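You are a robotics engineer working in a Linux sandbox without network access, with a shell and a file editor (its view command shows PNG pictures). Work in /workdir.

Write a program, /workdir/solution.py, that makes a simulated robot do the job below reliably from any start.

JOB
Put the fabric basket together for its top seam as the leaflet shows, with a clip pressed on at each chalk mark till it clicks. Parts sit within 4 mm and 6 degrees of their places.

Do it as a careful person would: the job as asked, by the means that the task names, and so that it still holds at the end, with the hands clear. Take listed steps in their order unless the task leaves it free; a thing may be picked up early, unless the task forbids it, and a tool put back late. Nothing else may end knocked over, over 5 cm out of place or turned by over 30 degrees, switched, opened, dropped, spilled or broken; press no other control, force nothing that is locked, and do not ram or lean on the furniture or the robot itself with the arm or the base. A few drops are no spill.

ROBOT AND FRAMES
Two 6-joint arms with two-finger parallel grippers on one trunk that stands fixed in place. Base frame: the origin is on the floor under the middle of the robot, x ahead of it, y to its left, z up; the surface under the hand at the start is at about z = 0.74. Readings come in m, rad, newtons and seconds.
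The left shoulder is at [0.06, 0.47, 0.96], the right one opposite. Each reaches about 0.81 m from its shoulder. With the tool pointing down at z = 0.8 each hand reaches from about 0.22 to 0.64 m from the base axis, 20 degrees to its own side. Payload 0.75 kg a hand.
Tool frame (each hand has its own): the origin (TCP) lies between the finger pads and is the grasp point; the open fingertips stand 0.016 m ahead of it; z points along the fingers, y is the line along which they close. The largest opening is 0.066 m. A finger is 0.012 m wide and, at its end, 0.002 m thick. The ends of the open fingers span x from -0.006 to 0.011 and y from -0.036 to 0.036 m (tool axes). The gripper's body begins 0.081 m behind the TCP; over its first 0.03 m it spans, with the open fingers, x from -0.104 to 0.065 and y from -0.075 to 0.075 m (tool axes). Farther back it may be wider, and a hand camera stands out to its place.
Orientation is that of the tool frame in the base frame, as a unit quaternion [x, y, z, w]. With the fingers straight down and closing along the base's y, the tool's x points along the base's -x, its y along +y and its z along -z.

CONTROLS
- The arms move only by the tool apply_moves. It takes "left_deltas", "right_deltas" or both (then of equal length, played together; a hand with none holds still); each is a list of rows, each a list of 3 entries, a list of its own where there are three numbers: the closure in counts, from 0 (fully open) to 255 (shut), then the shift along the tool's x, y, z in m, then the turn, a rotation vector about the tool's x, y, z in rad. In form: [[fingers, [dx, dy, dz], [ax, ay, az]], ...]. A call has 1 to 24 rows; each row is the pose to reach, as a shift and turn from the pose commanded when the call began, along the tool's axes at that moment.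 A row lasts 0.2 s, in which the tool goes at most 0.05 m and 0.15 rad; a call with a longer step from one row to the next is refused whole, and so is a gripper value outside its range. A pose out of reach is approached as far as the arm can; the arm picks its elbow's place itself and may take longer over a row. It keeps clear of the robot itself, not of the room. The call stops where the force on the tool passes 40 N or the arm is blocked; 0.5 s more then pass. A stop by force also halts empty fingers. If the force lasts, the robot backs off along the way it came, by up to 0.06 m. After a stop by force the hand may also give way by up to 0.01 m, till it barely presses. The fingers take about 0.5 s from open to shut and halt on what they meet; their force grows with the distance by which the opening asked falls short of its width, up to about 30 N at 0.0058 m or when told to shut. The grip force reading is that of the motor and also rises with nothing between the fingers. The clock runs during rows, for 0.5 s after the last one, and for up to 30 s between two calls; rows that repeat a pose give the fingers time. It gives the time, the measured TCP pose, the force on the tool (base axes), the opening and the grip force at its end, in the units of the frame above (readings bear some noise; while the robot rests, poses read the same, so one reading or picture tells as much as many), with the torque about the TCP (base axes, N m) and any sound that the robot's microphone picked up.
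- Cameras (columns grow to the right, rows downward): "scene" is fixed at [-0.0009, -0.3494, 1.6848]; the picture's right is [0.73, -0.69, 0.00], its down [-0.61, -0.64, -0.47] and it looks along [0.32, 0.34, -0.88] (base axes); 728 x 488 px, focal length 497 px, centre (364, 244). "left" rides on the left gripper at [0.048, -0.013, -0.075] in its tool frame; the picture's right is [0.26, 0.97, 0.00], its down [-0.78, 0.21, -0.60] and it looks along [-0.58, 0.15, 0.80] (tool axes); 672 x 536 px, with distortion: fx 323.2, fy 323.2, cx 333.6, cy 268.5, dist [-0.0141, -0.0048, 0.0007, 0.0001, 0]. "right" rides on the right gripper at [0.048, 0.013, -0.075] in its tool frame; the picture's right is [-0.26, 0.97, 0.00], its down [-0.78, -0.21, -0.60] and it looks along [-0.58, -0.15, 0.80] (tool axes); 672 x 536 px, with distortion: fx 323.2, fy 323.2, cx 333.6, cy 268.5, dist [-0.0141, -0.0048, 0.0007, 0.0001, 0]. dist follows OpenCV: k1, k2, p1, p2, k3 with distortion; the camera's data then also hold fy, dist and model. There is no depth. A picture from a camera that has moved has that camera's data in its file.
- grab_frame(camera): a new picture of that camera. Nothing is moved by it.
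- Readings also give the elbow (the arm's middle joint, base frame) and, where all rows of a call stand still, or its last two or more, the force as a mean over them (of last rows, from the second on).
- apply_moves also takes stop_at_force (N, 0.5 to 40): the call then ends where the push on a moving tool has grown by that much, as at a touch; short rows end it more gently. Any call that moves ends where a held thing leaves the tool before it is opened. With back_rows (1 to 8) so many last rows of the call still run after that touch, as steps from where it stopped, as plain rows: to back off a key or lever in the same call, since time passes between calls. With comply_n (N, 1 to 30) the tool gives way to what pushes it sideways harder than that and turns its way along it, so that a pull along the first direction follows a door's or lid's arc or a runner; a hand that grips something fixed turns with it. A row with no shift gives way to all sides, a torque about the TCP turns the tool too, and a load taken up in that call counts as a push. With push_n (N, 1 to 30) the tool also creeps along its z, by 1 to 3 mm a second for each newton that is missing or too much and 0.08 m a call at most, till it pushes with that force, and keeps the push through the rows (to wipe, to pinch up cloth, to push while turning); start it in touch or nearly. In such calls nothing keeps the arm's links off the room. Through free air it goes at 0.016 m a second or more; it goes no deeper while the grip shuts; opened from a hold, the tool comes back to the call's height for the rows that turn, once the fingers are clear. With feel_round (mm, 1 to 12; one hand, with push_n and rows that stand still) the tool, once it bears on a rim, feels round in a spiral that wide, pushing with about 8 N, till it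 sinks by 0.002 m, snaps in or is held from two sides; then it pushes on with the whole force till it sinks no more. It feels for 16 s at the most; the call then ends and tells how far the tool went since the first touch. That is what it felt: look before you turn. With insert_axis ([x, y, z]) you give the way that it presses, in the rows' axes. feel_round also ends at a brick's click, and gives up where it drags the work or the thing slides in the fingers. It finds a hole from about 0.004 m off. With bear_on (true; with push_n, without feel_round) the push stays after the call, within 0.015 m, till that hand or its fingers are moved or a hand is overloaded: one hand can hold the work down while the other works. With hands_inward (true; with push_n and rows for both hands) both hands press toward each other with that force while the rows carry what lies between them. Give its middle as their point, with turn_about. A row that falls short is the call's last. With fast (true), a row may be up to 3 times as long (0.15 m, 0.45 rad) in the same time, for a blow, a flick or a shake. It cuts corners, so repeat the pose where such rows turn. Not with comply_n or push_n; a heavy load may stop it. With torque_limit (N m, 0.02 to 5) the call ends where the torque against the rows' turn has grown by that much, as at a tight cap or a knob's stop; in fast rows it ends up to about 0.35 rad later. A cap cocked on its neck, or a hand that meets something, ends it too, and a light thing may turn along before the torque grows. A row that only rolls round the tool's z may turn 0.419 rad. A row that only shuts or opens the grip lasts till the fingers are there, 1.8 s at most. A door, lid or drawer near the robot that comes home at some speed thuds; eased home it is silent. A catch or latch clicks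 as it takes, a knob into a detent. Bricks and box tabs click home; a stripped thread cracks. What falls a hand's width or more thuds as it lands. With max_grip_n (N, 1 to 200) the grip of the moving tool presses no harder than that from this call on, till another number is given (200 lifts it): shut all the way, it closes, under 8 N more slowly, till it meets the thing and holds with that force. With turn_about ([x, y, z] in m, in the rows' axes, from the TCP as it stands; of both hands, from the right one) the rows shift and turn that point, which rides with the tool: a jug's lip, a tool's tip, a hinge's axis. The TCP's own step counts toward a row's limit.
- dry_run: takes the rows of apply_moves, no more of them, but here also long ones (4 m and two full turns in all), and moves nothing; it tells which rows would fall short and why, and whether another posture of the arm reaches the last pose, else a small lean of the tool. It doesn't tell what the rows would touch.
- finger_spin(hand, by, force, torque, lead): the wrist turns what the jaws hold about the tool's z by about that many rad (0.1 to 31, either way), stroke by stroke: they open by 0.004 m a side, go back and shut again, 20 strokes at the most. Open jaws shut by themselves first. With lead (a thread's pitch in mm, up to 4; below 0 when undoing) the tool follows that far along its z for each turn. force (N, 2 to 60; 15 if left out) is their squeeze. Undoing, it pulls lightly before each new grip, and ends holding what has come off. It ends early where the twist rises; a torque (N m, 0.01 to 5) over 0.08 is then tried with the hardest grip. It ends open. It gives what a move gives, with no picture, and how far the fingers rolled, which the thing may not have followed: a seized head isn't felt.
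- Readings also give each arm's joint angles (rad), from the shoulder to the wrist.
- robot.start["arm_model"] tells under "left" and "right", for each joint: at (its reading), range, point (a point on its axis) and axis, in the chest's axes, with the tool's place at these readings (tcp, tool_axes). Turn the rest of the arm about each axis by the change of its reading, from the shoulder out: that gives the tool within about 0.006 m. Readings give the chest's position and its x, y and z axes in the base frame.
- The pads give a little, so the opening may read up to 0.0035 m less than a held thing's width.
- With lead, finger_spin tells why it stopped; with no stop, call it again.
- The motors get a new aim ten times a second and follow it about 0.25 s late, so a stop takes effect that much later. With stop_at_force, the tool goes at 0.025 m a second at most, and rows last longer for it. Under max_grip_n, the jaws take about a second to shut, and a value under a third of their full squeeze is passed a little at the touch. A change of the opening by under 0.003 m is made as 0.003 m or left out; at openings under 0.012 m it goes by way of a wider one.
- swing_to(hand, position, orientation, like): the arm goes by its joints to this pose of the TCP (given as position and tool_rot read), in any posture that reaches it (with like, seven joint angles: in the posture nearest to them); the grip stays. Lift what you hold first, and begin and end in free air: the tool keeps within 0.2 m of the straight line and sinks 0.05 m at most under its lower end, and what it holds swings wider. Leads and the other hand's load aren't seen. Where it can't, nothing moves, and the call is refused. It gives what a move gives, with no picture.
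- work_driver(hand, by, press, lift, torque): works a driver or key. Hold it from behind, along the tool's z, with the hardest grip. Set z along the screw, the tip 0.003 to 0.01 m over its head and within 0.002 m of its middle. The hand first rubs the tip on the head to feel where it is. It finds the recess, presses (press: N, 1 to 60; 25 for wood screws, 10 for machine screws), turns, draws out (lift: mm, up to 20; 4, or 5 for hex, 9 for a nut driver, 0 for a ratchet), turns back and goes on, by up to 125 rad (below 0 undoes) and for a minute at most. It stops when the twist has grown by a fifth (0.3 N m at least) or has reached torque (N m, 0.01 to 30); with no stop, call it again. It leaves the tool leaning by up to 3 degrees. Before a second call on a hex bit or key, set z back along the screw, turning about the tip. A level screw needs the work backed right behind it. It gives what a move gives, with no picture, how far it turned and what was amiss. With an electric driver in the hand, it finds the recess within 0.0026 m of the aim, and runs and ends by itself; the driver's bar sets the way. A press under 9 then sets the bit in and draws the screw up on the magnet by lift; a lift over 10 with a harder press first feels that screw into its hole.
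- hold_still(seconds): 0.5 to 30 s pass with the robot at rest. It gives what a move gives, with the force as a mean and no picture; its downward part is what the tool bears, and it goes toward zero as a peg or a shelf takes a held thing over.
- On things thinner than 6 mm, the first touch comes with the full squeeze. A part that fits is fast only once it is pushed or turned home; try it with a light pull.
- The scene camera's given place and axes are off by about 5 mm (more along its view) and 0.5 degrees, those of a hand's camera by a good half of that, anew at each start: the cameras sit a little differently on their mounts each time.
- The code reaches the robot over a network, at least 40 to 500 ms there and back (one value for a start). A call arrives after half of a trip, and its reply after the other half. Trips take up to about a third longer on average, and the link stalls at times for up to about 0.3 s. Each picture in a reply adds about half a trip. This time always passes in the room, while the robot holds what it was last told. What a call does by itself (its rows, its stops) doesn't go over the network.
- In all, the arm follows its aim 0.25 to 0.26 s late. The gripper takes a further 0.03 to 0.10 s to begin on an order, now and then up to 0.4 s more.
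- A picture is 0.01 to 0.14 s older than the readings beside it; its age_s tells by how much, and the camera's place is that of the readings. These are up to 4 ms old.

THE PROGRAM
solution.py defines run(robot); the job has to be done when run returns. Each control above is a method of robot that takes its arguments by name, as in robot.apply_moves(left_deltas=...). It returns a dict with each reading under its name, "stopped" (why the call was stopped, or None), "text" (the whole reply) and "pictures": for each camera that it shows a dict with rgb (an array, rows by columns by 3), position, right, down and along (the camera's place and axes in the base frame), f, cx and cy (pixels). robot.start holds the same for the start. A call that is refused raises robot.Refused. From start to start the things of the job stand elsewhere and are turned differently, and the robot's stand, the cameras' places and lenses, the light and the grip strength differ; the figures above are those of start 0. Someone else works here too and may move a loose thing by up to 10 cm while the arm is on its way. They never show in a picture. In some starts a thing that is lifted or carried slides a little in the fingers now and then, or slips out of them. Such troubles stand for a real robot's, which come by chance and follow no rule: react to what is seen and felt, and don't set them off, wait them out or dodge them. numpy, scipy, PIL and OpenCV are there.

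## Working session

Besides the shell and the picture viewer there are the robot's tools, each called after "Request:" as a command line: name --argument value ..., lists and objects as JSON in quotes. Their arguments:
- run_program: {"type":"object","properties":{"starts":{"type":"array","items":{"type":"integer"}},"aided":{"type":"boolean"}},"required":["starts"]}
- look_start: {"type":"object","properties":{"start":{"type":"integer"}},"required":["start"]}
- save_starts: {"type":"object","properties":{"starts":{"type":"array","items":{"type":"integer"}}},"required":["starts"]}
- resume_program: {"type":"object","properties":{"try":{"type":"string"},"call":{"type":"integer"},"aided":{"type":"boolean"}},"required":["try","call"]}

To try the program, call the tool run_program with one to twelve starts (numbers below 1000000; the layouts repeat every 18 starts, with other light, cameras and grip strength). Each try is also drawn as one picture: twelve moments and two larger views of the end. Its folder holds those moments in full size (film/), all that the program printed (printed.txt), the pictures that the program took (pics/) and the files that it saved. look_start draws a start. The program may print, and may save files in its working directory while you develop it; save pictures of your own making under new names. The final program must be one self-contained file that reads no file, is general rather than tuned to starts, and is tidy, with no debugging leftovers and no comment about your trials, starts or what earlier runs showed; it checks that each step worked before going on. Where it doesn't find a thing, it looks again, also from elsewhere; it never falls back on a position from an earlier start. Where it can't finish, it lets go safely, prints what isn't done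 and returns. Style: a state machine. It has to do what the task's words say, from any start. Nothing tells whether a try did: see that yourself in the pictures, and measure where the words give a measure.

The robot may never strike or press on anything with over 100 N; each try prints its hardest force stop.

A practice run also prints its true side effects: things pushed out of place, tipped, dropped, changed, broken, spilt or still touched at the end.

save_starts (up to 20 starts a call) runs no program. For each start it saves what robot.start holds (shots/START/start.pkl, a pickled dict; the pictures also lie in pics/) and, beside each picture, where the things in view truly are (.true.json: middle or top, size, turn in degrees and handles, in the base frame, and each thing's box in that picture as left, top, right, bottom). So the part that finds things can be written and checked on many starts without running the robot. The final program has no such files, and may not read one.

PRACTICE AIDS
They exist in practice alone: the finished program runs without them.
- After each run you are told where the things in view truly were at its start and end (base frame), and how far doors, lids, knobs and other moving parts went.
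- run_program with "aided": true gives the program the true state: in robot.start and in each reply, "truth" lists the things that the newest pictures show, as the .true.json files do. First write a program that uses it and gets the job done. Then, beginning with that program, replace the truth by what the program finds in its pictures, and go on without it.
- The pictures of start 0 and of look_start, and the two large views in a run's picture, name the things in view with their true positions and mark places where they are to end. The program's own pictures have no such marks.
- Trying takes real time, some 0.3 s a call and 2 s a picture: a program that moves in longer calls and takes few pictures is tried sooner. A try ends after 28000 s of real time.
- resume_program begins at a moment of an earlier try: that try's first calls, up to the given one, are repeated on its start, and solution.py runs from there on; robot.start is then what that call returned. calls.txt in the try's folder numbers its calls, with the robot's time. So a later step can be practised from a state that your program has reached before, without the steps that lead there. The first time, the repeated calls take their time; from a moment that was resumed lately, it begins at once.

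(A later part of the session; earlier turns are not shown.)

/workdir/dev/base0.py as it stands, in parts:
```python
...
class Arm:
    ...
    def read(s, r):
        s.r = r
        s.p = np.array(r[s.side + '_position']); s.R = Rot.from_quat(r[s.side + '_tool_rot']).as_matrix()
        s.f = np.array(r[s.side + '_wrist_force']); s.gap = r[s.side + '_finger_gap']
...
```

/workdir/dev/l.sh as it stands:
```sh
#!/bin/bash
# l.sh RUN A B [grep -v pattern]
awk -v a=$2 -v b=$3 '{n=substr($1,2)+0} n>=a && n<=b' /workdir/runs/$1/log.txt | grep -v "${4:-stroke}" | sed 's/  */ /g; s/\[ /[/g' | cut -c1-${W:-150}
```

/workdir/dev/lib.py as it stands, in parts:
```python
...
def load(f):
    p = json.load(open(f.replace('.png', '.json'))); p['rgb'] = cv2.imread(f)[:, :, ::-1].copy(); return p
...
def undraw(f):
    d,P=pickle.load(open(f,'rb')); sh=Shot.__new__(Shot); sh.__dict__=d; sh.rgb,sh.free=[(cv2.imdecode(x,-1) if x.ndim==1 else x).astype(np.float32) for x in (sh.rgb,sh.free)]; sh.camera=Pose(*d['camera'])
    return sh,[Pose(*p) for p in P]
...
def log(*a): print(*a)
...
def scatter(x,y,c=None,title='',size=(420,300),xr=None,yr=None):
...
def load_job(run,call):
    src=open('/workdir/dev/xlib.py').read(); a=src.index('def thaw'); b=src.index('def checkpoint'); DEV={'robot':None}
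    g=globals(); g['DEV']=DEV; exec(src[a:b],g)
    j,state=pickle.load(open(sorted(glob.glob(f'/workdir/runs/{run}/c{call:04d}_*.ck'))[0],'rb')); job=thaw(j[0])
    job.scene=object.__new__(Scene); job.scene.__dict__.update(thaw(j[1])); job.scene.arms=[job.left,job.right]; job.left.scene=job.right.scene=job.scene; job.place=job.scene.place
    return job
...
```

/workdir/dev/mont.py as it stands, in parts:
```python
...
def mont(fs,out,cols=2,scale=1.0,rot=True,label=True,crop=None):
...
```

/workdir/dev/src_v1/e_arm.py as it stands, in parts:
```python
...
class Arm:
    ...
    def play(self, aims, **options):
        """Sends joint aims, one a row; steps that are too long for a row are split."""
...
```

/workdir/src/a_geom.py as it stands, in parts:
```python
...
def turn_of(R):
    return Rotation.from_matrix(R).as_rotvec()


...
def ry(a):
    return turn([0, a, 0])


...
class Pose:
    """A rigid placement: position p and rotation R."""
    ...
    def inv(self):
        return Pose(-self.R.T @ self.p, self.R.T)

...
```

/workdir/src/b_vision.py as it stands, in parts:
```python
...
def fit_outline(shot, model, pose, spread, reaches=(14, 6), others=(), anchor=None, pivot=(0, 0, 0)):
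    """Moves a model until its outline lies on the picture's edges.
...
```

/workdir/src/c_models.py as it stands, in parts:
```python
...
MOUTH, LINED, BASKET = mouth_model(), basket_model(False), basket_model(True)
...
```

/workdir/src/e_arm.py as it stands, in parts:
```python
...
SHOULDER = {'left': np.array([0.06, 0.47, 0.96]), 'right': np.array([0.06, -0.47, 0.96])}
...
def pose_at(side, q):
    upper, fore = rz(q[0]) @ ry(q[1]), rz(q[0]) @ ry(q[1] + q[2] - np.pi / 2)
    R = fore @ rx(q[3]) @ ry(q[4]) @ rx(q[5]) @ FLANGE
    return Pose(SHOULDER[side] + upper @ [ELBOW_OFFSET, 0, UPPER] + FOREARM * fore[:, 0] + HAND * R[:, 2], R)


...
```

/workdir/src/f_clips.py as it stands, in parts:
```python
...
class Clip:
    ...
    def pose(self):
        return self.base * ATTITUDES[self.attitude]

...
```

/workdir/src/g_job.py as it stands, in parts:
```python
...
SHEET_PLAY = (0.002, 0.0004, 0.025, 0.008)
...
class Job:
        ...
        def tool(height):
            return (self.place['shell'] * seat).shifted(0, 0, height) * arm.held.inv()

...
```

View /workdir/v/a.png

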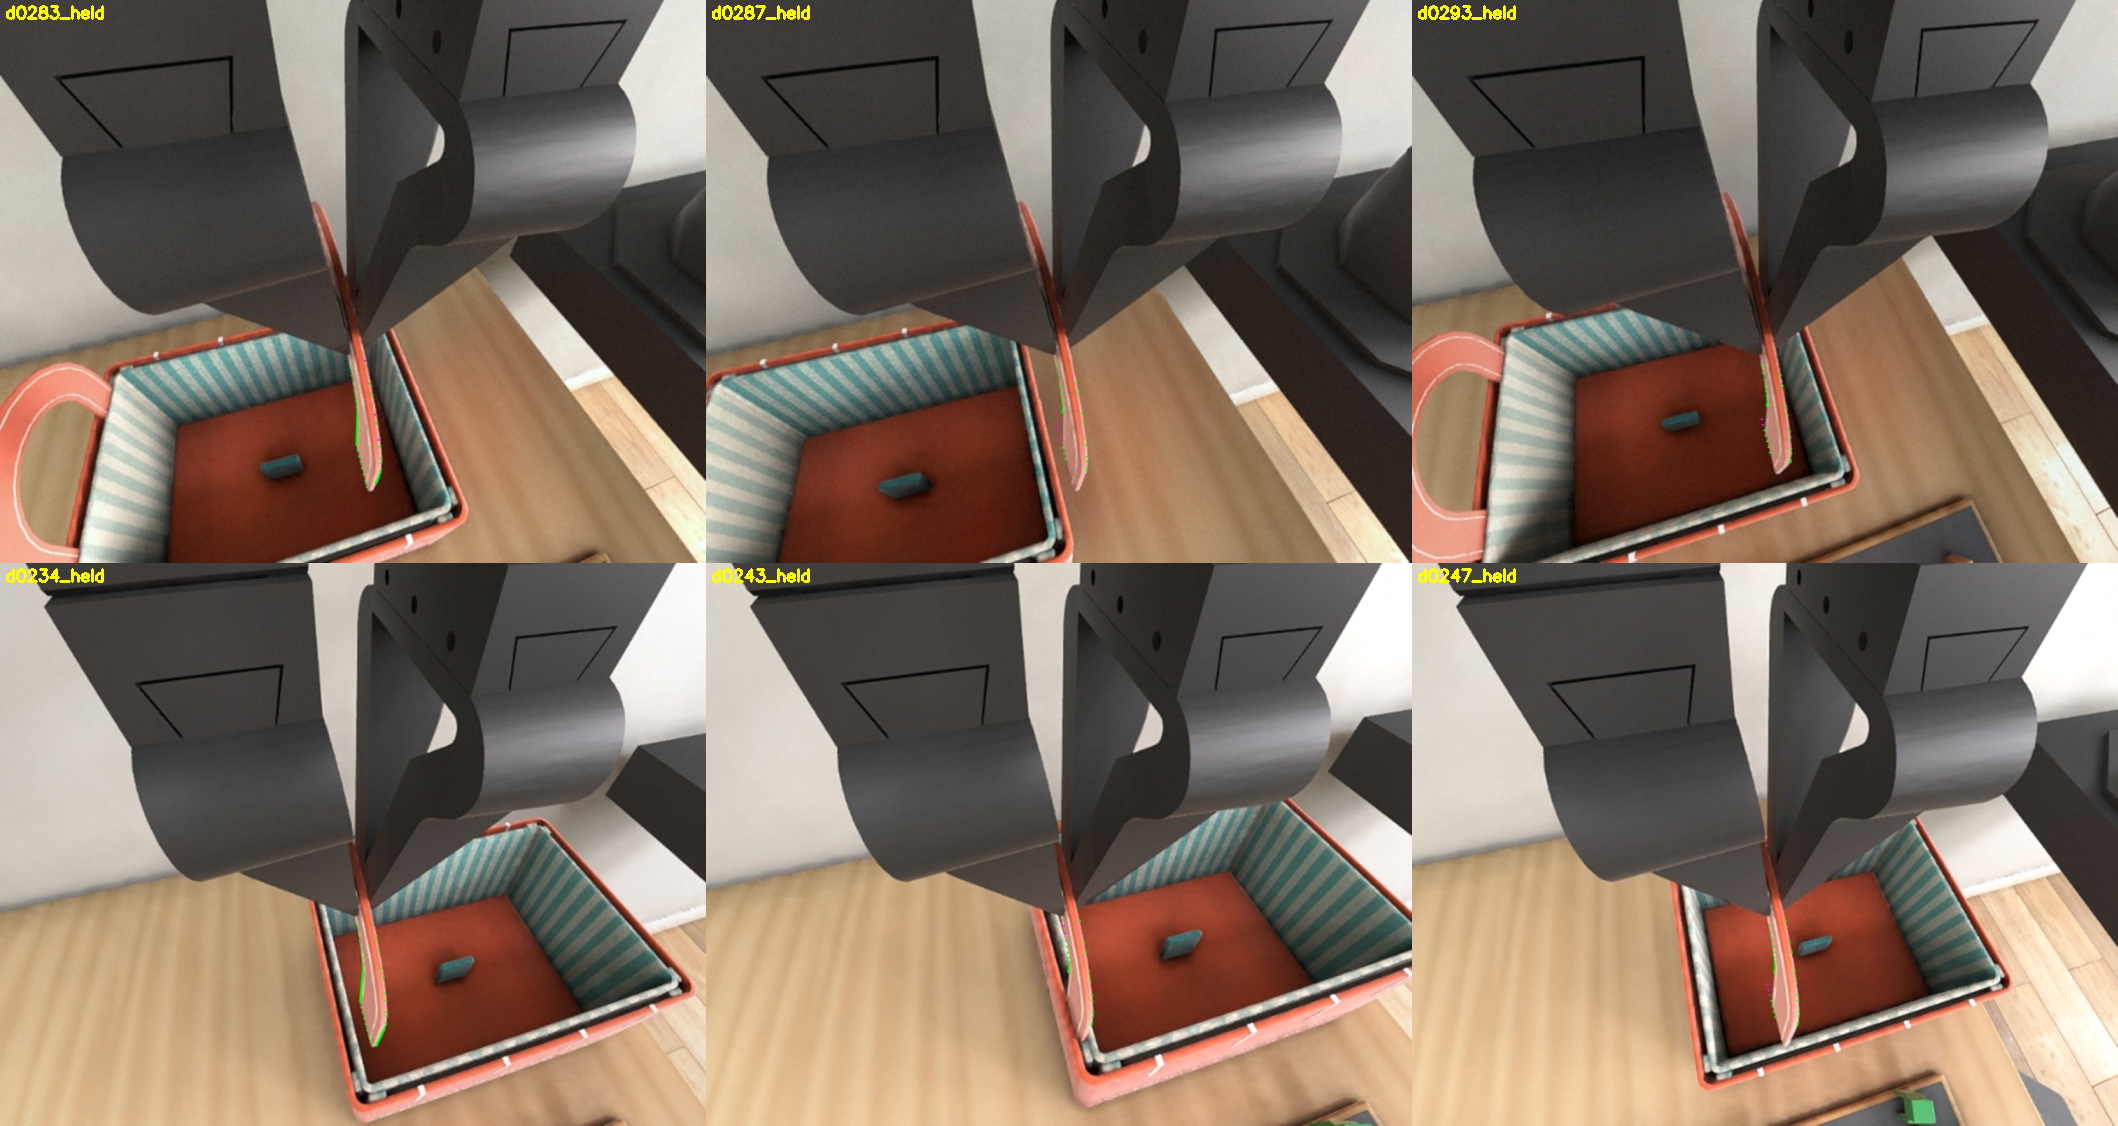

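```bash
cd /workdir && cat dev/lib.py; cat dev/mk.py | head -80; ls dev; ls runs/031_start39/pics | head; cat dev/t62.py
```

```text
import json, glob, pickle, sys, os, time
for _f in sorted(glob.glob('/workdir/src/*.py')): exec(compile(open(_f).read(), _f, 'exec'))
np.set_printoptions(precision=2, suppress=True, linewidth=220)
sys.path.insert(0,'/workdir/dev')
from mont import mont
def load(f):
    p = json.load(open(f.replace('.png', '.json'))); p['rgb'] = cv2.imread(f)[:, :, ::-1].copy(); return p
def draw(shot, fit, k=2, crop=True, pad=25):
    im = cv2.resize(shot.rgb[:, :, ::-1].astype(np.uint8), None, fx=k, fy=k, interpolation=cv2.INTER_CUBIC)
    fits = fit if isinstance(fit, list) else [fit]; allp=[]
    for f in fits:
        if not hasattr(f, 'debug'): continue
        now, goal, good = f.debug[:3]; allp.append(now)
        for a, g in zip(now, good):
            cv2.circle(im, tuple(((a + 0.5) * k * 16 - 8).astype(int).tolist()), 18, (0, 255, 0) if g else (255, 0, 255), -1, cv2.LINE_AA, 4)
    if crop and allp:
        now=np.vstack(allp); lo = np.maximum((now.min(0) - pad) * k, 0).astype(int); hi = ((now.max(0) + pad) * k).astype(int)
        im = im[lo[1]:hi[1], lo[0]:hi[0]]
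    return im
def tile(ims, out='/workdir/v/a.png', cols=3, size=(620,500), rot=True):
    o=[]
    for i in ims:
        s=min(size[0]/i.shape[1],size[1]/i.shape[0]); o.append(cv2.resize(i,None,fx=s,fy=s,interpolation=cv2.INTER_AREA if s<1 else cv2.INTER_CUBIC))
    mont(o,out,cols,1.0,rot)
def things(s):
    T={}
    for c in ['scene','left','right']:
        for t in json.load(open(f'/workdir/shots/{s}/pics/000_{c}.true.json'))['things']: T[(t['name'],tuple(t['centre']))]=t
    return list(T.values())
def true_pose(t): return flat(t['centre'][0],t['centre'][1],t['foot_top_z'][0],rad(t['yaw']))
def pp(T): return f"{T.p*1000} yaw {np.degrees(T.yaw):.1f} lean {np.degrees(T.R[:2,2])}"
def mounted(f, side, mt, gap=0.066):
    p=load(f); sh=Shot(p); tool=sh.read*camera_mount(side).inv(); sh.camera=tool*mt; hide_fingers(sh,tool,gap); return sh
def best_fit(shot,model,T,prior=(0.015,)*3+(0.04,)*3,others=()):
    return fit_outline(shot,model,T,prior,(30,14,6),others=others)
def refine(make,x,steps,shots,its=3):
    x=np.array(x,float)
    def cost(x,keep=False):
        m=make(*x); c=[]
        for s in shots:
            f=fit_outline(s[0],m,s[1],(0.03,)*3+(0.1,)*3,reaches=())
            c.append(np.mean(np.minimum(f.debug[4]**2,2.5)))
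            if keep: s[1]=f.pose
        return np.mean(c)
    cost(x,True); c0=cost(x,True); print(c0)
    for it in range(its):
        for i,st in enumerate(steps):
            if not st: continue
            e=np.eye(len(x))[i]*st; a,b=cost(x-e),cost(x+e); cur=a+b-2*c0
            t=np.clip((a-b)/(2*cur),-2,2) if cur>0 else np.sign(a-b)
            c=cost(x+t*e)
            if c<c0: x=x+t*e; c0=c
        c0=cost(x,True); print(x,c0,flush=True)
    return x
def undraw(f):
    d,P=pickle.load(open(f,'rb')); sh=Shot.__new__(Shot); sh.__dict__=d; sh.rgb,sh.free=[(cv2.imdecode(x,-1) if x.ndim==1 else x).astype(np.float32) for x in (sh.rgb,sh.free)]; sh.camera=Pose(*d['camera'])
    return sh,[Pose(*p) for p in P]
def rectify(shot,T,xr,yr,z,k=16,plane='xy',grid=5):
    xs=np.arange(xr[0],xr[1],1/k); ys=np.arange(yr[1],yr[0],-1/k); X,Y=np.meshgrid(xs,ys); Z=np.full_like(X,z)
    P=np.stack({'xy':[X,Y,Z],'xz':[X,Z,Y],'yz':[Z,X,Y]}[plane],-1)/1000
    at=shot.project(T(P)).astype(np.float32)
    im=cv2.remap(shot.rgb[:,:,::-1].astype(np.uint8),at,None,cv2.INTER_CUBIC); im=((im/255.)**0.75*255).astype(np.uint8)
    for x in range(int(np.ceil(xr[0])),int(xr[1])):
        u=int((x-xr[0])*k); cv2.line(im,(u,0),(u,12 if x%grid==0 else 5),(0,255,255))
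        if x%grid==0: cv2.putText(im,str(x),(u-10,26),0,0.4,(0,255,255)); 
    for y in range(int(np.ceil(yr[0])),int(yr[1])):
        v=int((yr[1]-y)*k); cv2.line(im,(0,v),(12 if y%grid==0 else 5,v),(0,255,255))
        if y%grid==0: cv2.putText(im,str(y),(14,v+4),0,0.4,(0,255,255))
    for x in range(int(np.ceil(xr[0])),int(xr[1])):
        for y in range(int(np.ceil(yr[0])),int(yr[1])):
            if x%grid==0 and y%grid==0: cv2.circle(im,(int((x-xr[0])*k),int((yr[1]-y)*k)),1,(0,255,255),-1)
    return im

OFF={'right':rad([0,-0.24,0.82,-1.88,0.15,-1.91]),'left':rad([0,0.2,-0.3,-1.4,-1.24,-0.45])}
def calibrated(f,gap=0.066):
    side='left' if 'left' in f else 'right'
    mt=Pose(*pickle.load(open('/workdir/dev/mount.pkl','rb'))[0,side])
    sh=Shot(load(f)); tool=sh.read*camera_mount(side).inv(); tool=pose_at(side,joints_for(side,tool)+OFF[side]); sh.camera=tool*mt; hide_fingers(sh,tool,gap); return sh

def log(*a): print(*a)
def pv(T): return f"{T.p*1000} rot {np.degrees(turn_of(T.R))}"
def scatter(x,y,c=None,title='',size=(420,300),xr=None,yr=None):
    im=np.full((size[1],size[0],3),255,np.uint8); xr=xr or (min(x),max(x)); yr=yr or (min(y),max(y))
    f=lambda a,b:(int(30+(a-xr[0])/(xr[1]-xr[0]+1e-12)*(size[0]-40)),int(size[1]-20-(b-yr[0])/(yr[1]-yr[0]+1e-12)*(size[1]-40)))
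    for r,ax in ((xr,0),(yr,1)):
        st=10**np.floor(np.log10((r[1]-r[0])/2.5+1e-12)); st*=[k for k in (1,2,5,10) if (r[1]-r[0])/(st*k)<9][0]
        for v in np.arange(np.ceil(r[0]/st)*st,r[1],st):
            a,b=(f(v,yr[0]),f(v,yr[1])) if ax==0 else (f(xr[0],v),f(xr[1],v)); cv2.line(im,a,b,(120,)*3 if abs(v)<1e-9 else (225,)*3); cv2.putText(im,f'{v:g}'[:6],(a[0]-8,a[1]+14) if ax==0 else (0,a[1]+4),0,0.35,(0,0,0))
    c=np.zeros(len(x)) if c is None else np.array(c,float); col=cv2.applyColorMap((255*(c-c.min())/(np.ptp(c)+1e-12)).astype(np.uint8)[:,None],cv2.COLORMAP_JET)[:,0]
    for a,b,k in zip(x,y,col): cv2.circle(im,f(a,b),2,(k*0.85).tolist(),-1)
    cv2.putText(im,title,(40,14),0,0.45,(0,0,0)); return im
def load_job(run,call):
    src=open('/workdir/dev/xlib.py').read(); a=src.index('def thaw'); b=src.index('def checkpoint'); DEV={'robot':None}
    g=globals(); g['DEV']=DEV; exec(src[a:b],g)
    j,state=pickle.load(open(sorted(glob.glob(f'/workdir/runs/{run}/c{call:04d}_*.ck'))[0],'rb')); job=thaw(j[0])
    job.scene=object.__new__(Scene); job.scene.__dict__.update(thaw(j[1])); job.scene.arms=[job.left,job.right]; job.left.scene=job.right.scene=job.scene; job.place=job.scene.place
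    return job
def pv(T): return f"{T.p*1000} rot {np.degrees(turn_of(T.R))}"
#!/usr/bin/env python3
"""mk.py [final] | [resume RUN CALL [STATE]] [extra.py]"""
import sys, glob, re, ast
a=sys.argv[1:]; src=''.join(open(f).read() for f in sorted(glob.glob('/workdir/src/*.py')))
if a[:1]==['final']:
    src=''.join(l for l in src.splitlines(True) if not l.rstrip().endswith('#D'))
else:
    src=src.replace("    job, state = Job(robot), 'survey'\n",'')
    src+=open('/workdir/dev/xlib.py').read()
    for f in a:
        if f.endswith('.py'): src+=open(f).read()
    a=[x for x in a if not x.endswith('.py')]
    if a[:1]==['resume']:
        f=sorted(glob.glob(f'/workdir/runs/{a[1]}/c{int(a[2]):04d}_*.ck'))[0]; print(f)
        src+=f"\nRESUME=({open(f,'rb').read()!r},{int(a[2])},{(a[3] if len(a)>3 else None)!r})\n"
ast.parse(src); open('/workdir/solution.py','w').write(src); print(src.count('\n'),'lines')
a1.py
base0.py
ed.py
finger.pkl
fits.pkl
l.sh
lib.py
mk.py
mk.sh
mont.py
mount.pkl
names.py
src_ctx7
src_v1
t1.py
t10.py
t11.py
t12.py
t13.py
t14.py
t15.py
t16.py
t2.py
t20.py
t21.py
t22.py
t23.py
t24.py
t25.py
t26.py
t27.py
t3.py
t30.py
t31.py
t32.py
t33.py
t34.py
t35.py
t36.py
t37.py
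t4.py
t40.py
t41.py
t42.py
t43.py
t44.py
t45.py
t46.py
t47.py
t48.py
t49.py
t5.py
t50.py
t51.py
t52.py
t53.py
t54.py
t55.py
t56.py
t57.py
t58.py
t59.py
t6.py
t60.py
t61.py
t62.py
t7.py
t8.py
t9.py
tri.py
x1.py
x2.py
x3.py
x4.py
x5.py
x6.py
x7.py
x8.py
x_body.py
x_short.py
x_stop.py
xlib.py
zoom.py
000_left.json
000_left.png
000_right.json
000_right.png
000_scene.json
000_scene.png
004_right.json
004_right.png
007_right.json
007_right.png
exec(open('/workdir/dev/lib.py').read())
job=load_job('031_start52',55); shell=upright(job.place['shell'],TABLE); ins=inserts()[0]; ims=[]
for n in (57,59,65,72):
    shot,_=undraw(f'runs/031_start52/d{n:04d}_shell.pkl')
    for nm,m in (('shell',SHELL),('lined',LINED)):
        f=fit_outline(shot,m,shell,(0.01,0.01,0.004,0.015,0.015,0.06),(25,12,5)); print(n,nm,f'{f.share:.2f}',f.count,pv(shell.inv()*f.pose))
    home=f.pose.shifted(0,0,0.004)
    fits=[fit_outline(shot, LINING, home.shifted(0, 0, z), (0.002, 0.002, 0.005, lean, lean, 0.02), reaches,[(SHELL, f.pose)]) for z, lean, reaches in [(0, 0.03, (10, 5))] + [(z, 0.1, (24, 10, 5)) for z in np.arange(0.01, 0.1, 0.015)]]
    g=max(fits,key=Fit.merit); print('    lining',f'{g.share:.2f}',g.count,pv(home.inv()*g.pose)); ims.append(draw(shot,[f,g],1,False))
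tile(ims[:2],cols=2,size=(500,400))
```

```bash
cd /workdir && cat dev/xlib.py; ls runs/031_start39/*.pkl | head -5
```

```text
import pickle, time
np.set_printoptions(precision=2, suppress=True, linewidth=200)
def pp(T): return f"{T.p*1000} yaw {np.degrees(T.yaw):.1f} lean {np.degrees(T.R[:2,2])}"
def pv(T): return f"{T.p*1000} rot {np.degrees(turn_of(T.R))}"
class Counting:
    def __init__(s, robot, n=0): s.r, s.n, s.start, s.Refused, s.last = robot, n, robot.start, robot.Refused, robot.start
    def __getattr__(s, k):
        f = getattr(s.r, k)
        def g(**a):
            s.n += 1; r = f(**a); s.last = r if 'time_s' in r else s.last
            if 'truth' in r and r.get('pictures'): DEV['truth'] = r['truth']
            if r.get('stopped') or r.get('heard'): log('   ##', r.get('stopped'), r.get('heard'))
            return r
        return g
DEV = {'robot': None, 'truth': [], 'n': 0, 'log': None}
def log(*a):
    if DEV['log'] is None: DEV['log'] = open('log.txt', 'w')
    print(f"[{DEV['robot'].n if DEV['robot'] else 0}]", *a, file=DEV['log'], flush=True)
def draw(shot, fits, name, k=1.5):
    im = cv2.resize(np.clip(shot.rgb[:, :, ::-1], 0, 255).astype(np.uint8), None, fx=k, fy=k, interpolation=cv2.INTER_CUBIC)
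    for f in fits:
        if not hasattr(f, 'debug'): continue
        for a, g in zip(f.debug[0], f.debug[2]):
            cv2.circle(im, tuple(((a + 0.5) * k * 16 - 8).astype(int).tolist()), 16, (0, 255, 0) if g else (255, 0, 255), -1, cv2.LINE_AA, 4)
    n = DEV['robot'].n if DEV['robot'] else 0
    cv2.imwrite(f'd{n:04d}_{name}.jpg', im)
    d = dict(shot.__dict__, camera=(shot.camera.p, shot.camera.R), read=None, maps={}, rgb=cv2.imencode('.png', np.clip(shot.rgb, 0, 255).astype(np.uint8))[1], free=cv2.imencode('.png', shot.free.astype(np.uint8))[1])
    d = {k: v for k, v in d.items() if not isinstance(v, Pose)}
    pickle.dump((d, [(f.pose.p, f.pose.R) for f in fits]), open(f'd{n:04d}_{name}.pkl', 'wb'))
def tell(*names):
    for t in DEV['truth']:
        if any(n in t['name'] for n in names): log('   TRUE', t['name'], t['centre'], t['yaw'], t['tilt'], t['foot_top_z'])
def true_clip(pose):
    c=[t for t in DEV['truth'] if 'clip' in t['name']]
    if not c: return ''
    t=min(c,key=lambda t:np.linalg.norm(t['centre']-pose([0,0,0.0165]))); return f"true {t['tilt']} {np.round((t['centre']-pose([0,0,0.0165]))*1000)}"
def freeze(x):
    if isinstance(x, Scene) and DEV.get('in_scene'): return ('@s',)
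    for k, v in globals().items():
        if v is x and k.isupper() and not isinstance(x, (int, float, str, bool, type(None), tuple, np.ndarray)): return ('@g', k)
    if isinstance(x, Counting): return ('@r',)
    if isinstance(x, Shot): return None
    if type(x) is dict: return ('@d', [(freeze(k), freeze(v)) for k, v in x.items()])
    if type(x) in (list, tuple): return ('@l' if type(x) is list else '@t', [freeze(v) for v in x])
    if type(x).__name__ in globals() and hasattr(x, '__dict__') and type(x).__module__ == Pose.__module__: return ('@o', type(x).__name__, {k: freeze(v) for k, v in x.__dict__.items() if k not in ('reply', 'debug')})
    return x
def thaw(x):
    if type(x) is not tuple: return x
    if x[0] == '@g': return globals()[x[1]]
    if x[0] == '@r': return DEV['robot']
    if x[0] == '@s': return None
    if x[0] == '@d': return {thaw(k): thaw(v) for k, v in x[1]}
    if x[0] in ('@l', '@t'): return (list if x[0] == '@l' else tuple)(thaw(v) for v in x[1])
    o = object.__new__(globals()[x[1]]); o.__dict__.update({k: thaw(v) for k, v in x[2].items()}); return o
def checkpoint(job, state):
    log('STATE', state, f"t={DEV['robot'].last.get('time_s',0):.0f}")
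    pickle.dump(DEV.get('moves'), open('moves.pkl', 'wb'))
    DEV['in_scene'] = True; sc = freeze({k: v for k, v in job.scene.__dict__.items() if k != 'arms'})
    pickle.dump(((freeze(job), sc), state), open(f"c{DEV['robot'].n:04d}_{state}.ck", 'wb'))
RESUME = None
def dev_job(robot):
    if not RESUME:
        DEV['robot'] = Counting(robot); return Job(DEV['robot']), 'survey'
    DEV['robot'] = Counting(robot, RESUME[1]); j, state = pickle.loads(RESUME[0]); job = thaw(j[0])
    job.scene = object.__new__(Scene); job.scene.__dict__.update(thaw(j[1])); job.scene.arms = [job.left, job.right]; job.left.scene = job.right.scene = job.scene; job.place = job.scene.place
    for a in (job.left, job.right): a.heard=''; a.take(robot.start); a.__dict__.setdefault('gentle', False)
    return job, RESUME[2] or state
runs/031_start39/d0003_rack.pkl
runs/031_start39/d0005_rack.pkl
runs/031_start39/d0007_rack.pkl
runs/031_start39/d0009_rack.pkl
runs/031_start39/d0012_shell.pkl
```

```bash
cd /workdir && cat > dev/t63.py <<'E'
exec(open('/workdir/dev/lib.py').read())
run,a,b=sys.argv[1],int(sys.argv[2]),int(sys.argv[3])
job=load_job(run,a); arm=job.right; held=arm.held; first=True
for f in sorted(glob.glob(f'runs/{run}/d*_held.pkl')):
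    n=int(f.split('/d')[-1][:4])
    if not a<n<=b: continue
    shot,(got,shell)=undraw(f); tool=shot.camera*arm.mount.inv(); play=SHEET_PLAY
    def fit_with(wider, swing, reaches):
        spread = np.array([wider * play[0], play[1], wider * play[0], play[3], wider * play[2], play[3]])
        axes = held.R.T ** 2
        return fit_outline(shot, arm.load, tool * Pose([0, 0, 0], ry(swing)) * held, np.r_[axes @ spread[:3], axes @ spread[3:]], reaches, [(BASKET,shell)], pivot=held.inv().p)
    fs=[fit_with(1,0,(14,6))]+[fit_with(3,s,(30,12,5)) for s in np.arange(-3,4)*0.09]
    def d(f):
        x=(tool*held).inv()*f.pose; c=(tool*held).inv()(f.pose([0.052,0,0]))-[0.052,0,0]
        return f'{np.degrees(turn_of(x.R)[1]):5.1f}({c[0]*1000:.0f},{c[2]*1000:.0f}) {f.count}/{round(f.count/max(f.share,0.01))-f.count}'
    print(n,' | '.join(d(f) for f in fs))
    if first: held=tool.inv()*fs[0].pose; first=False
E
python3 dev/t63.py 031_start39 281 345; echo; python3 dev/t63.py 031_start41 230 290;  echo; python3 dev/t63.py 031_start42 238 272
```

```text
283  -0.4(1,1) 53/3 |  13.0(-16,-4) 15/11 |   1.3(-0,2) 47/0 |  -0.5(1,4) 55/0 |  -0.8(2,5) 60/0 |  -1.0(2,5) 61/0 |  -1.3(2,5) 61/0 | -17.9(34,20) 19/53
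287   0.0(-0,1) 41/16 |  12.0(-12,-5) 24/4 |   7.9(-8,-3) 23/10 |   1.9(-2,1) 30/17 |  -0.3(0,3) 41/18 |  -0.7(0,4) 42/18 |  -5.7(5,9) 33/30 | -11.8(14,11) 22/42
293   2.1(-5,0) 48/0 |  12.9(-16,-4) 24/2 |   4.1(-7,1) 45/0 |   3.6(-6,2) 44/1 |   3.1(-6,3) 45/0 |   1.0(-4,5) 51/13 |  -2.0(-1,8) 43/20 | -16.7(30,18) 15/60
298   0.7(-2,0) 31/24 |  13.0(-16,-5) 21/6 |   5.0(-7,-1) 43/5 |   4.0(-6,0) 42/5 |   2.6(-5,3) 36/12 |   2.1(-5,3) 39/13 |  -5.5(3,10) 34/29 | -11.2(11,10) 17/46
308   1.6(-4,-0) 51/0 |  12.6(-15,-4) 23/4 |   3.3(-5,1) 47/0 |   2.5(-4,2) 45/0 |   1.9(-4,3) 48/0 |   1.6(-3,3) 52/0 |  -3.7(2,9) 38/25 | -17.3(31,19) 14/60
312   0.5(-2,1) 36/19 |  12.6(-15,-5) 21/6 |   6.8(-6,-7) 25/8 |   2.8(-4,1) 40/9 |   1.4(-3,2) 36/19 |  -1.6(-0,5) 32/33 |  -4.5(2,9) 30/33 | -14.0(24,18) 14/59
324   2.3(-6,-0) 43/5 |  13.0(-16,-4) 24/2 |   4.8(-7,1) 46/0 |   4.3(-7,2) 45/0 |   3.7(-7,2) 45/0 |   0.2(-3,6) 43/19 |  -3.2(-0,9) 36/26 |  -8.6(5,12) 30/31
329   0.6(-2,-0) 34/20 |  13.0(-17,-4) 22/5 |   5.4(-5,-3) 31/11 |   4.3(-5,-2) 34/15 |   2.6(-3,-1) 31/16 |  -1.4(-0,4) 33/31 |  -5.8(3,9) 28/35 | -11.5(12,10) 15/49
339   1.9(-5,-0) 42/8 |  13.1(-16,-3) 23/3 |   3.8(-6,1) 45/0 |   3.2(-5,2) 45/0 |   2.6(-5,3) 46/0 |   1.9(-4,4) 50/5 |  -5.1(2,10) 33/30 | -16.5(29,17) 14/60
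344   0.6(-1,0) 33/21 |  12.7(-16,-4) 23/4 |   5.6(-5,-4) 27/10 |   3.8(-3,-2) 33/13 |   2.3(-2,-0) 32/15 |  -1.1(-0,4) 29/29 |  -6.0(4,9) 27/36 | -10.5(10,10) 23/40

232   0.0(-0,0) 64/0 |  12.0(-13,-6) 23/4 |   0.3(-0,1) 62/0 |   0.1(-0,1) 64/0 |  -0.0(-0,1) 65/0 |  -0.1(-0,1) 65/0 |  -0.2(-0,2) 65/0 |  -4.3(4,7) 44/20
234  -0.1(0,0) 66/0 |  11.4(-12,-7) 23/4 |   0.1(-0,1) 64/0 |  -0.0(0,1) 65/0 |  -0.1(0,1) 66/0 |  -0.3(0,1) 65/0 |  -0.4(0,1) 65/0 |  -4.7(4,7) 45/19
243   0.2(-1,0) 34/15 |  12.0(-12,-8) 20/2 |   7.7(-8,-5) 18/14 |   2.4(-2,-2) 34/12 |   0.1(-1,1) 35/13 |  -3.3(4,5) 33/16 |  -7.3(8,8) 23/27 | -11.5(11,12) 23/29
247  -0.1(0,0) 65/0 |  11.5(-12,-7) 23/4 |   0.1(-0,1) 64/0 |   0.0(-0,1) 65/0 |  -0.1(0,1) 66/0 |  -0.2(0,1) 65/0 |  -0.4(0,2) 65/0 |  -5.5(5,8) 43/20
252  -0.0(0,0) 66/0 |  11.5(-12,-7) 23/4 |   0.1(-0,1) 64/0 |   0.0(0,1) 65/0 |  -0.1(0,1) 65/0 |  -0.2(0,1) 65/0 |  -0.4(0,2) 65/0 |  -3.4(3,5) 50/14
263  -0.3(1,1) 66/0 |  11.4(-12,-7) 23/4 |  -0.1(0,1) 65/0 |  -0.2(1,1) 66/0 |  -0.4(1,1) 66/0 |  -0.5(1,1) 66/0 |  -0.7(1,2) 65/0 |  -4.0(4,6) 50/14
268  -0.3(1,0) 64/2 |  11.4(-12,-7) 23/4 |  -0.1(0,1) 63/2 |  -0.2(0,1) 64/2 |  -0.4(1,1) 64/2 |  -0.5(1,1) 64/2 |  -0.7(1,2) 63/2 |  -3.1(3,5) 54/11
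277   1.6(-3,-1) 57/0 |  12.1(-14,-6) 24/3 |   2.6(-4,-1) 52/0 |   2.2(-4,-1) 54/0 |   2.0(-4,-0) 55/0 |   1.4(-3,1) 53/0 |  -3.1(1,6) 41/23 |  -7.6(5,10) 33/30
282   1.6(-3,-1) 58/0 |  12.1(-14,-7) 24/3 |   2.5(-4,-1) 52/0 |   2.2(-4,-1) 54/0 |   1.9(-4,-0) 55/0 |   1.6(-3,0) 55/0 |   1.7(-3,-0) 60/0 | -13.1(24,18) 20/55
Traceback (most recent call last):
  File "/workdir/dev/t63.py", line 3, in <module>
    job=load_job(run,a); arm=job.right; held=arm.held; first=True
  File "<string>", line 95, in load_job
IndexError: list index out of range
```

```bash
cd /workdir && for r in runs/031_*; do echo "== $r"; awk '/STATE lower_lining/{f=1} /STATE take_insert/{f=0} f' $r/log.txt | grep -v "TRUE base\|locate" | head -9 | sed 's/  */ /g; s/\[ /[/g' | cut -c1-130; done | head -130
```

```text
== runs/031_start36
[49] STATE lower_lining t=96
[50] sink [0.42 0.35 -0.19] [0.42 -3.62 1.79] [1. -0.6 2.4]
[51] sink [0.45 -0.02 -0.46] [1.95 -5.19 2.57] [0.8 -1.8 1.9]
[53] sink [0.94 1.06 -0.22] [6.62 -7.21 1.55] [1.3 0. 3.2]
[56] STATE check_insert t=109
[58] check 1.00 69 [0.28 0.33 -0.59] rot [0.49 -0.03 -0.06]
[58] TRUE basket shell [0.435, 0.066, 0.79] -93.0 0 [0.74, 0.84]
[58] TRUE striped lining [0.435, 0.066, 0.792] -93.0 0 [0.744, 0.84]
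== runs/031_start37
[39] STATE lower_lining t=83
[40] sink [0.52 1.01 -0.13] [-4.06 -1.77 -0.16] [1.2 -0.4 2.3]
[41] sink [0.95 0.4 -0.34] [-0.51 0.72 -1.12] [0.3 -1.1 2.2]
[43] sink [1.12 -0.65 -0.72] [2.36 -1.16 0.33] [0.6 -1.1 2. ]
[46] STATE check_insert t=96
[48] check 0.99 114 [-0.24 -0.09 -0.74] rot [-0.07 -0.02 -0.01]
[48] TRUE basket shell [0.415, 0.08, 0.79] -77.0 0 [0.74, 0.84]
[48] TRUE striped lining [0.414, 0.081, 0.792] -77.0 0 [0.744, 0.84]
== runs/031_start38
[36] STATE lower_lining t=67
[37] sink [0.31 0.66 0.68] [-3.13 5.91 0.33] [-0.5 0.6 3.4]
[38] sink [0.77 -0.17 0.77] [-2.85 5.64 1.1 ] [1.4 -1.1 3. ]
[40] sink [0.89 -0.23 -0.37] [-1.84 4.42 0.14] [1.1 -1.2 2.3]
[43] STATE check_insert t=79
[45] check 0.97 85 [-0.29 -0.29 0.3 ] rot [0.03 0.1 0.05]
[45] TRUE basket shell [0.479, 0.039, 0.79] -73.0 0 [0.74, 0.84]
[45] TRUE striped lining [0.478, 0.039, 0.792] 107.0 0 [0.744, 0.84]
== runs/031_start39
[35] STATE lower_lining t=75
[36] sink [0.47 0.05 0.79] [-0.42 -0.62 1.01] [1.6 -1.1 1.7]
[37] sink [0.5 -0.26 0.51] [0.61 -1.44 -0.98] [0.5 -0.7 1.8]
[39] sink [-0.21 -0.09 0.82] [0.56 1.6 -2.87] [-0.6 -1.1 2.7]
[42] STATE check_insert t=88
[44] check 0.95 111 [-0.24 -0.46 -0.53] rot [-0.31 0.11 -0.01]
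[44] TRUE basket shell [0.439, 0.083, 0.79] -84.0 0 [0.74, 0.84]
[44] TRUE striped lining [0.439, 0.084, 0.792] 96.0 0 [0.744, 0.84]
== runs/031_start41
[39] STATE lower_lining t=70
[40] sink [1.1 -0.36 1.43] [0.31 -1.61 2.56] [1.1 -1.7 2.8]
[41] sink [1.18 -0.56 -0.1 ] [-1.14 -0.09 2.1 ] [1.6 -0.8 2.9]
[43] sink [1.59 -0.39 0.44] [-0.18 -4.13 6.68] [0.2 -1.3 3.8]
[46] STATE check_insert t=82
[48] check 0.99 81 [0.15 -0.12 -0.09] rot [-0.15 -0.16 -0.16]
[48] TRUE basket shell [0.489, 0.072, 0.79] -96.0 0 [0.74, 0.84]
[48] TRUE striped lining [0.489, 0.072, 0.792] -96.0 0 [0.744, 0.84]
== runs/031_start42
[40] STATE lower_lining t=76
[41] sink [0.88 0.43 0.28] [-4.02 6.12 1.12] [1.8 -0.1 2.4]
[42] sink [1.31 0.12 1. ] [-3.72 5.89 2.63] [0.7 -0.6 2.5]
[44] sink [0.95 0.27 0.1 ] [-5.4 -0.82 2.98] [0.7 -0.7 1.3]
[47] STATE check_insert t=88
[49] check 0.94 79 [-0.25 0.65 -0.8 ] rot [0.26 0.32 -0.16]
[49] TRUE basket shell [0.506, 0.08, 0.79] -90.0 0 [0.74, 0.84]
[49] TRUE striped lining [0.506, 0.081, 0.792] -90.0 0 [0.744, 0.84]
== runs/031_start45
[39] STATE lower_lining t=78
[40] sink [0.1 0.95 1.62] [-3.99 -8.1 -0.13] [1.4 -0.9 3.8]
[41] sink [-0.96 1.32 0.42] [-2.26 -7.07 0.09] [0.9 -2. 2.9]
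[43] sink [-0.19 0.8 0.9 ] [0.19 -3.36 0.54] [2.4 -1.6 2. ]
[46] STATE check_insert t=90
[48] check 0.97 75 [-0.1 0.58 -0.09] rot [0.82 -0.03 -0.02]
[48] TRUE basket shell [0.463, 0.029, 0.79] -115.0 0 [0.74, 0.84]
[48] TRUE striped lining [0.463, 0.028, 0.792] -115.0 0 [0.744, 0.84]
== runs/031_start48
== runs/031_start49
[37] STATE lower_lining t=71
[38] sink [0.75 -0.81 -0.13] [5.42 -1.29 -1.94] [1.1 -0.7 2.8]
[39] sink [0.7 -0.72 1.36] [5.21 -1.09 -0.11] [1.1 -0.9 2.2]
[41] sink [1.42 -0.68 0.22] [5.76 -1.92 5.62] [0.6 -0.2 2.6]
[44] STATE check_insert t=84
[46] check 1.00 86 [-0.25 -0.22 -0.6 ] rot [0.06 0.35 -0.14]
[46] TRUE basket shell [0.446, 0.053, 0.79] -98.0 0 [0.74, 0.84]
[46] TRUE striped lining [0.446, 0.053, 0.792] -98.0 0 [0.744, 0.84]
== runs/031_start50
[38] STATE lower_lining t=72
[39] sink [1.03 1.38 1.5 ] [-2.68 2.16 0.25] [1.6 -1.5 2.4]
[40] sink [1.48 1.1 1.64] [1.77 3.34 -1.1 ] [0.4 0.4 2.2]
[42] sink [1.51 1.29 1.26] [-0.31 2.42 -5.33] [0.6 -1.3 2.9]
[45] STATE check_insert t=84
[47] check 0.97 85 [-0.16 0.51 -0.81] rot [0.23 0.2 -0.06]
[47] TRUE basket shell [0.482, 0.048, 0.79] -90.0 0 [0.74, 0.84]
[47] TRUE striped lining [0.482, 0.048, 0.792] -90.0 0 [0.744, 0.84]
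== runs/031_start51
[34] STATE lower_lining t=70
[35] sink [1.83 -0.92 0.41] [2.03 -0.06 -3.28] [0.9 -1.1 1.9]
[36] sink [1.75 -0.71 1.26] [3.8 -2.72 2.08] [0.6 -0.4 1.9]
[38] sink [2.29 -0.97 2.43] [5.73 -1.97 -1.64] [0.6 -1.3 3.3]
[41] STATE check_insert t=83
[43] check 1.00 82 [0.26 -0.27 -0.51] rot [0.1 0.09 0.03]
[43] TRUE basket shell [0.439, 0.061, 0.79] -99.0 0 [0.74, 0.84]
[43] TRUE striped lining [0.44, 0.061, 0.792] -99.0 0 [0.744, 0.84]
== runs/031_start52
[48] STATE lower_lining t=98
[49] sink [1.57 -0.52 5.49] [-6.86 -9.09 0.2 ] [0. -0.4 1. ]
[50] sink [0.82 -0.76 6.27] [-7.81 -10.85 2.07] [0.5 -1.5 1.9]
[52] sink [3.05 -0.95 14.36] [-14.97 -20.78 0.13] [0.1 -0.3 9.5]
[55] STATE check_insert t=111
[72] SETBACK in check_insert: the shell is not found
[72] STATE recover t=144
[73] STATE check_insert t=146
[91] SETBACK in check_insert: the shell is not found
```

```bash
cd /workdir && W=150 dev/l.sh 031_start52 28 55 xxx; cat > dev/t64.py <<'E'
exec(open('/workdir/dev/lib.py').read())
run,a,b=sys.argv[1],int(sys.argv[2]),int(sys.argv[3])
M=pickle.load(open(f'runs/{run}/moves.pkl','rb'))
for n,side,aims,q,F,grip,want in M:
    if a<=n<=b:
        print(n,side[0],len(aims)-1,'q',q,'aim-q',((aims[-1]-q)*1000).round(1),'want-q',((want-q)*1000).round(1),'d',((aims[-1]-aims[-2])*1000).round(1),'F',F)
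E
python3 dev/t64.py 031_start52 30 53
```

```text
[28] locate lining 2 0.93 116 [523.26 313.14 748.32] yaw -90.3 lean [0.28 -0.13]
[31] before 0.92 162 [-0.06 -1.62 0.32] rot [-0.03 -0.02 0.31]
[32] stroke [2.72 2.22 2.6 ] [14.55 -13.29 -4.44]
[33] stroke [-0.04 0.05 0.09] [-5.39 0.82 2.57]
[34] grasp [54.3 62.3 88. ] rot [180. -0. 0.] [0.33 -0.06 -1.63] rot [0.11 0.3 -0.23] 0.0019
[35] STATE put_insert t=72
[38] in hand 0.84 69 [0.26 0.79 0.44] rot [0.29 0.44 -0.28]
[38] mouth 0.84 66 [1.07 -1.76 0.14] rot [0. -0. 0.09]
[39] stroke [-0.94 -3.99 4.2 ] [-18.76 1.23 1.63]
[40] stroke [-1.03 0.55 0.18] [-0.38 1.89 -2.07]
[41] stroke [-1.28 1.26 -4.71] [6.15 6.82 -2.73]
[41] SETBACK in put_insert: something is in the way
[41] STATE recover t=88
[42] STATE put_insert t=89
[44] in hand 0.89 74 [0.01 -0.14 0.34] rot [-0.02 0.67 0.18]
[44] mouth 0.89 70 [0.38 0.19 -0.38] rot [0.02 -0.04 -0.14]
[45] stroke [1.58 -1.89 4.49] [-11.99 -10.99 -3.09]
[46] stroke [0.63 -0.72 2.17] [-2.28 -5.76 5.29]
[47] stroke [0.21 0.81 -0.66] [6.52 2.39 -0.34]
[48] in hand 0.88 74 [0.02 -0.01 0.06] rot [-0.02 0.04 0.01]
[48] mouth 0.96 64 [-0.63 -0.5 -0.01] rot [-0. -0.01 -0.02]
[48] miss [-1.29 -0.08 109.78] rot [-0.09 0.46 0.04] [0.36 -1.23 109.78]
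[48] TRUE basket shell [0.485, 0.013, 0.79] -77.0 0 [0.74, 0.84]
[48] TRUE striped lining [0.484, 0.012, 0.898] 103.0 0 [0.849, 0.946]
[48] TRUE base pad [0.366, 0.41, 0.765] -67.0 0 [0.748, 0.782]
[48] STATE lower_lining t=98
[49] sink [1.57 -0.52 5.49] [-6.86 -9.09 0.2 ] [0. -0.4 1. ]
[50] sink [0.82 -0.76 6.27] [-7.81 -10.85 2.07] [0.5 -1.5 1.9]
[52] sink [3.05 -0.95 14.36] [-14.97 -20.78 0.13] [0.1 -0.3 9.5]
[55] STATE check_insert t=111
30 l 10 q [-0.38  0.86  0.79  0.02  1.46 -1.95] aim-q [  1.3  12.4 -27.5  17.4  13.6  -6.3] want-q [ -1.3   2.2 -19.7  21.4   9.9  -3.3] d [0. 0. 0. 0. 0. 0.] F [-12.1   3.7  -1. ]
32 l 8 q [-0.38  0.9   0.9   0.02  1.31 -1.95] aim-q [ 1.5  6.9 -0.8 22.9  1.3  2.2] want-q [-1.1 -3.3 -8.6 18.9  5.  -0.8] d [  0.6   4.6   5.9   1.  -10.2   1.6] F [ 0.5 -1.4  3.4]
33 l 8 q [-0.38  0.9   0.89  0.05  1.32 -1.96] aim-q [ 3.6  5.8  2.6 15.6 -1.5  3.1] want-q [ 1.9 -1.7  2.7 -5.4 -2.3  0.5] d [  0.6   4.6   5.9   1.  -10.2   1.6] F [ 0.7 -1.   1.9]
34 l 2 q [-0.38  0.9   0.89  0.05  1.32 -1.95] aim-q [ 2.6  2.8  3.4 16.7 -1.9  0.4] want-q [ 1.  -4.7  3.5 -4.3 -2.6 -2.1] d [0. 0. 0. 0. 0. 0.] F [-5.1  1.1  2.3]
35 l 4 q [-0.38  0.88  0.84  0.04  1.4  -1.95] aim-q [  1.7 -28.7 -14.1  17.5   3.3  -3.7] want-q [  0.1 -15.8   1.6  -3.5  -4.8  -6.3] d [  0.   -6.  -13.9   0.   19.9   0. ] F [ 2.4 -0.9 -4.2]
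36 l 24 q [-0.72  0.78  0.58  0.05  1.75 -0.34] aim-q [ -4.2 -18.8 -10.4  11.5   5.5   1.8] want-q [-167.4   44.5   65.6   -8.  -123.4  808. ] d [-18.5  -0.3   0.7  -0.1  -0.5  89.8] F [ 12.9 -11.9   2.3]
37 l 12 q [-0.88  0.83  0.63  0.05  1.65  0.47] aim-q [ -3.6   1.5  13.9   6.8 -16.7   2.4] want-q [ -0.   -5.9  14.  -11.7 -17.5  -0.1] d [ -0.   22.5  14.2   0.  -36.7   0. ] F [-3.3  5.2 -0.4]
39 l 7 q [-0.9   0.74  0.87  0.06  1.5   0.45] aim-q [ 2.1 -1.  -6.2  8.4  1.4  1.9] want-q [  0.5  -8.5  -6.1 -12.6   0.6  -0.7] d [ 0.7  3.6  8.7  1.  -9.2  1.5] F [ 4.2 -5.3  1.8]
40 l 8 q [-0.9   0.74  0.86  0.05  1.51  0.44] aim-q [ 2.4 -4.5  1.2  7.9 -0.3  4.2] want-q [ 0.3 -4.8  7.3 -1.7 -1.7  2.4] d [ 0.7  3.6  8.7  1.  -9.2  1.5] F [ 4.1 -5.7  0.5]
41 l 8 q [-0.9   0.73  0.85  0.05  1.52  0.44] aim-q [  2.2  -0.3  17.7   7.9 -12.7   4.8] want-q [  0.8   4.4  15.7  -1.5 -11.1   3.4] d [ 0.7  3.6  8.7  1.  -9.2  1.5] F [-0.2 -1.4  1.2]
42 l 4 q [-0.9   0.74  0.76  0.05  1.61  0.45] aim-q [ 2.4 11.  -8.7  2.4  4.7  1.8] want-q [-0.2  0.8 -0.9 -1.6  1.  -1.2] d [  0.    2.8 -30.2   0.   27.4   0.2] F [-7.6  8.6 -3.3]
43 l 4 q [-0.89  0.83  0.63  0.05  1.65  0.46] aim-q [ 1.9 14.1 -4.4  4.1 -1.8  1.6] want-q [ -0.7   3.9 -12.2   0.4   1.9  -0.1] d [  0.   24.2   4.9  -0.1 -29.2  -0.8] F [ 0.4 -0.4  1.9]
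45 l 7 q [-0.9   0.76  0.84  0.05  1.53  0.45] aim-q [ 2.5 -9.2 11.1  5.2 -9.9  5.9] want-q [ -0.1 -13.3   3.3   1.2  -6.2   2.9] d [ 0.7  6.1  9.   1.  -9.3  1.5] F [ 4.8 -6.7  1.6]
46 l 8 q [-0.9   0.75  0.84  0.05  1.52  0.46] aim-q [ 0.3 -9.9  4.1  8.1 -6.  -1.9] want-q [-2.2 -2.5 -5.9  3.   3.1 -7.5] d [ 0.7  6.1  9.   1.  -9.3  1.5] F [ 4.  -5.1 -0.4]
47 l 8 q [-0.9   0.74  0.85  0.05  1.52  0.45] aim-q [ 0.7 -2.  -6.9 10.   4.3 -0.6] want-q [  0.1   7.5 -11.4   2.2  10.5   0.6] d [ 0.7  6.1  9.   1.  -9.3  1.5] F [ 4.9 -7.3  1.6]
49 l 11 q [-0.9   0.75  0.9   0.06  1.46  0.45] aim-q [-0.4  8.1  4.1  6.3 -1.4 -2.5] want-q [-0.6  6.3  6.9 -2.9 -2.2 -0.2] d [-0.1  0.7  5.4 -0.  -5.9 -0.2] F [ 0.  -0.4  1. ]
50 l 5 q [-0.9   0.75  0.94  0.06  1.41  0.45] aim-q [ 1.3 12.6 -1.4  5.7  1.4 -0.4] want-q [ 1.  10.7  1.4 -3.7  0.7  3.6] d [-0.   1.8  6.8  0.1 -8.6 -0.4] F [ 0.5 -1.5  1.9]
51 l 2 q [-0.9   0.75  0.94  0.06  1.41  0.45] aim-q [ 0.4 12.3 -2.2  5.7  2.6 -1.2] want-q [ 0.1 10.4  0.6 -3.7  1.8  2.7] d [0. 0. 0. 0. 0. 0.] F [0.2 0.4 1.7]
52 l 8 q [-0.9   0.77  1.01  0.06  1.32  0.45] aim-q [-0.5 25.8  1.6  2.3 -2.9 -5.6] want-q [-0.7 23.9  4.3 -7.2 -3.6  0.9] d [ -0.    4.8   7.3   0.  -12.1  -0.2] F [ 0.1 -0.3  9.5]
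53 l 2 q [-0.9   0.78  1.01  0.06  1.32  0.44] aim-q [-0.2  8.9 -5.2  5.1 -1.2 -2.5] want-q [-0.5  7.  -2.4 -4.3 -2.   4. ] d [0. 0. 0. 0. 0. 0.] F [ 2.6 -2.   2.3]
```

```bash
cd /workdir && cat > dev/t65.py <<'E'
exec(open('/workdir/dev/lib.py').read())
import re
D=[]
for R in sorted(glob.glob('runs/03[01]_*')):
    L=open(R+'/log.txt').read().splitlines(); st={int(l[1:l.index(']')]) for l in L if 'stroke' in l}
    try: M=pickle.load(open(R+'/moves.pkl','rb'))
    except Exception: continue
    for n,side,aims,q,F,grip,want in M or []:
        if n in st and len(aims)>6:
            T=pose_at(side,q); r=np.linalg.norm((T.p-SHOULDER[side])[:2]); 
            D.append((side=='left',r,*((aims[-1]-aims[-6])[1:3]*1000),*((aims[-1]-q)[1:3]*1000),grip==255))
D=np.array(D); print(len(D))
ims=[]
for s in (1,0):
    d=D[D[:,0]==s]
    ims+=[scatter(d[:,2],d[:,4],d[:,1],f'left={s} j2 aim-q vs travel (colour reach)',xr=(-40,100),yr=(-25,25)),scatter(d[:,3],d[:,5],d[:,1],'j3',xr=(-40,120),yr=(-25,25)),scatter(d[:,1],d[:,2],d[:,4],'travel j2 vs reach')]
mont(ims,'v/a.png',3,1.0,False)
E
python3 dev/t65.py
```

```text
1446
```

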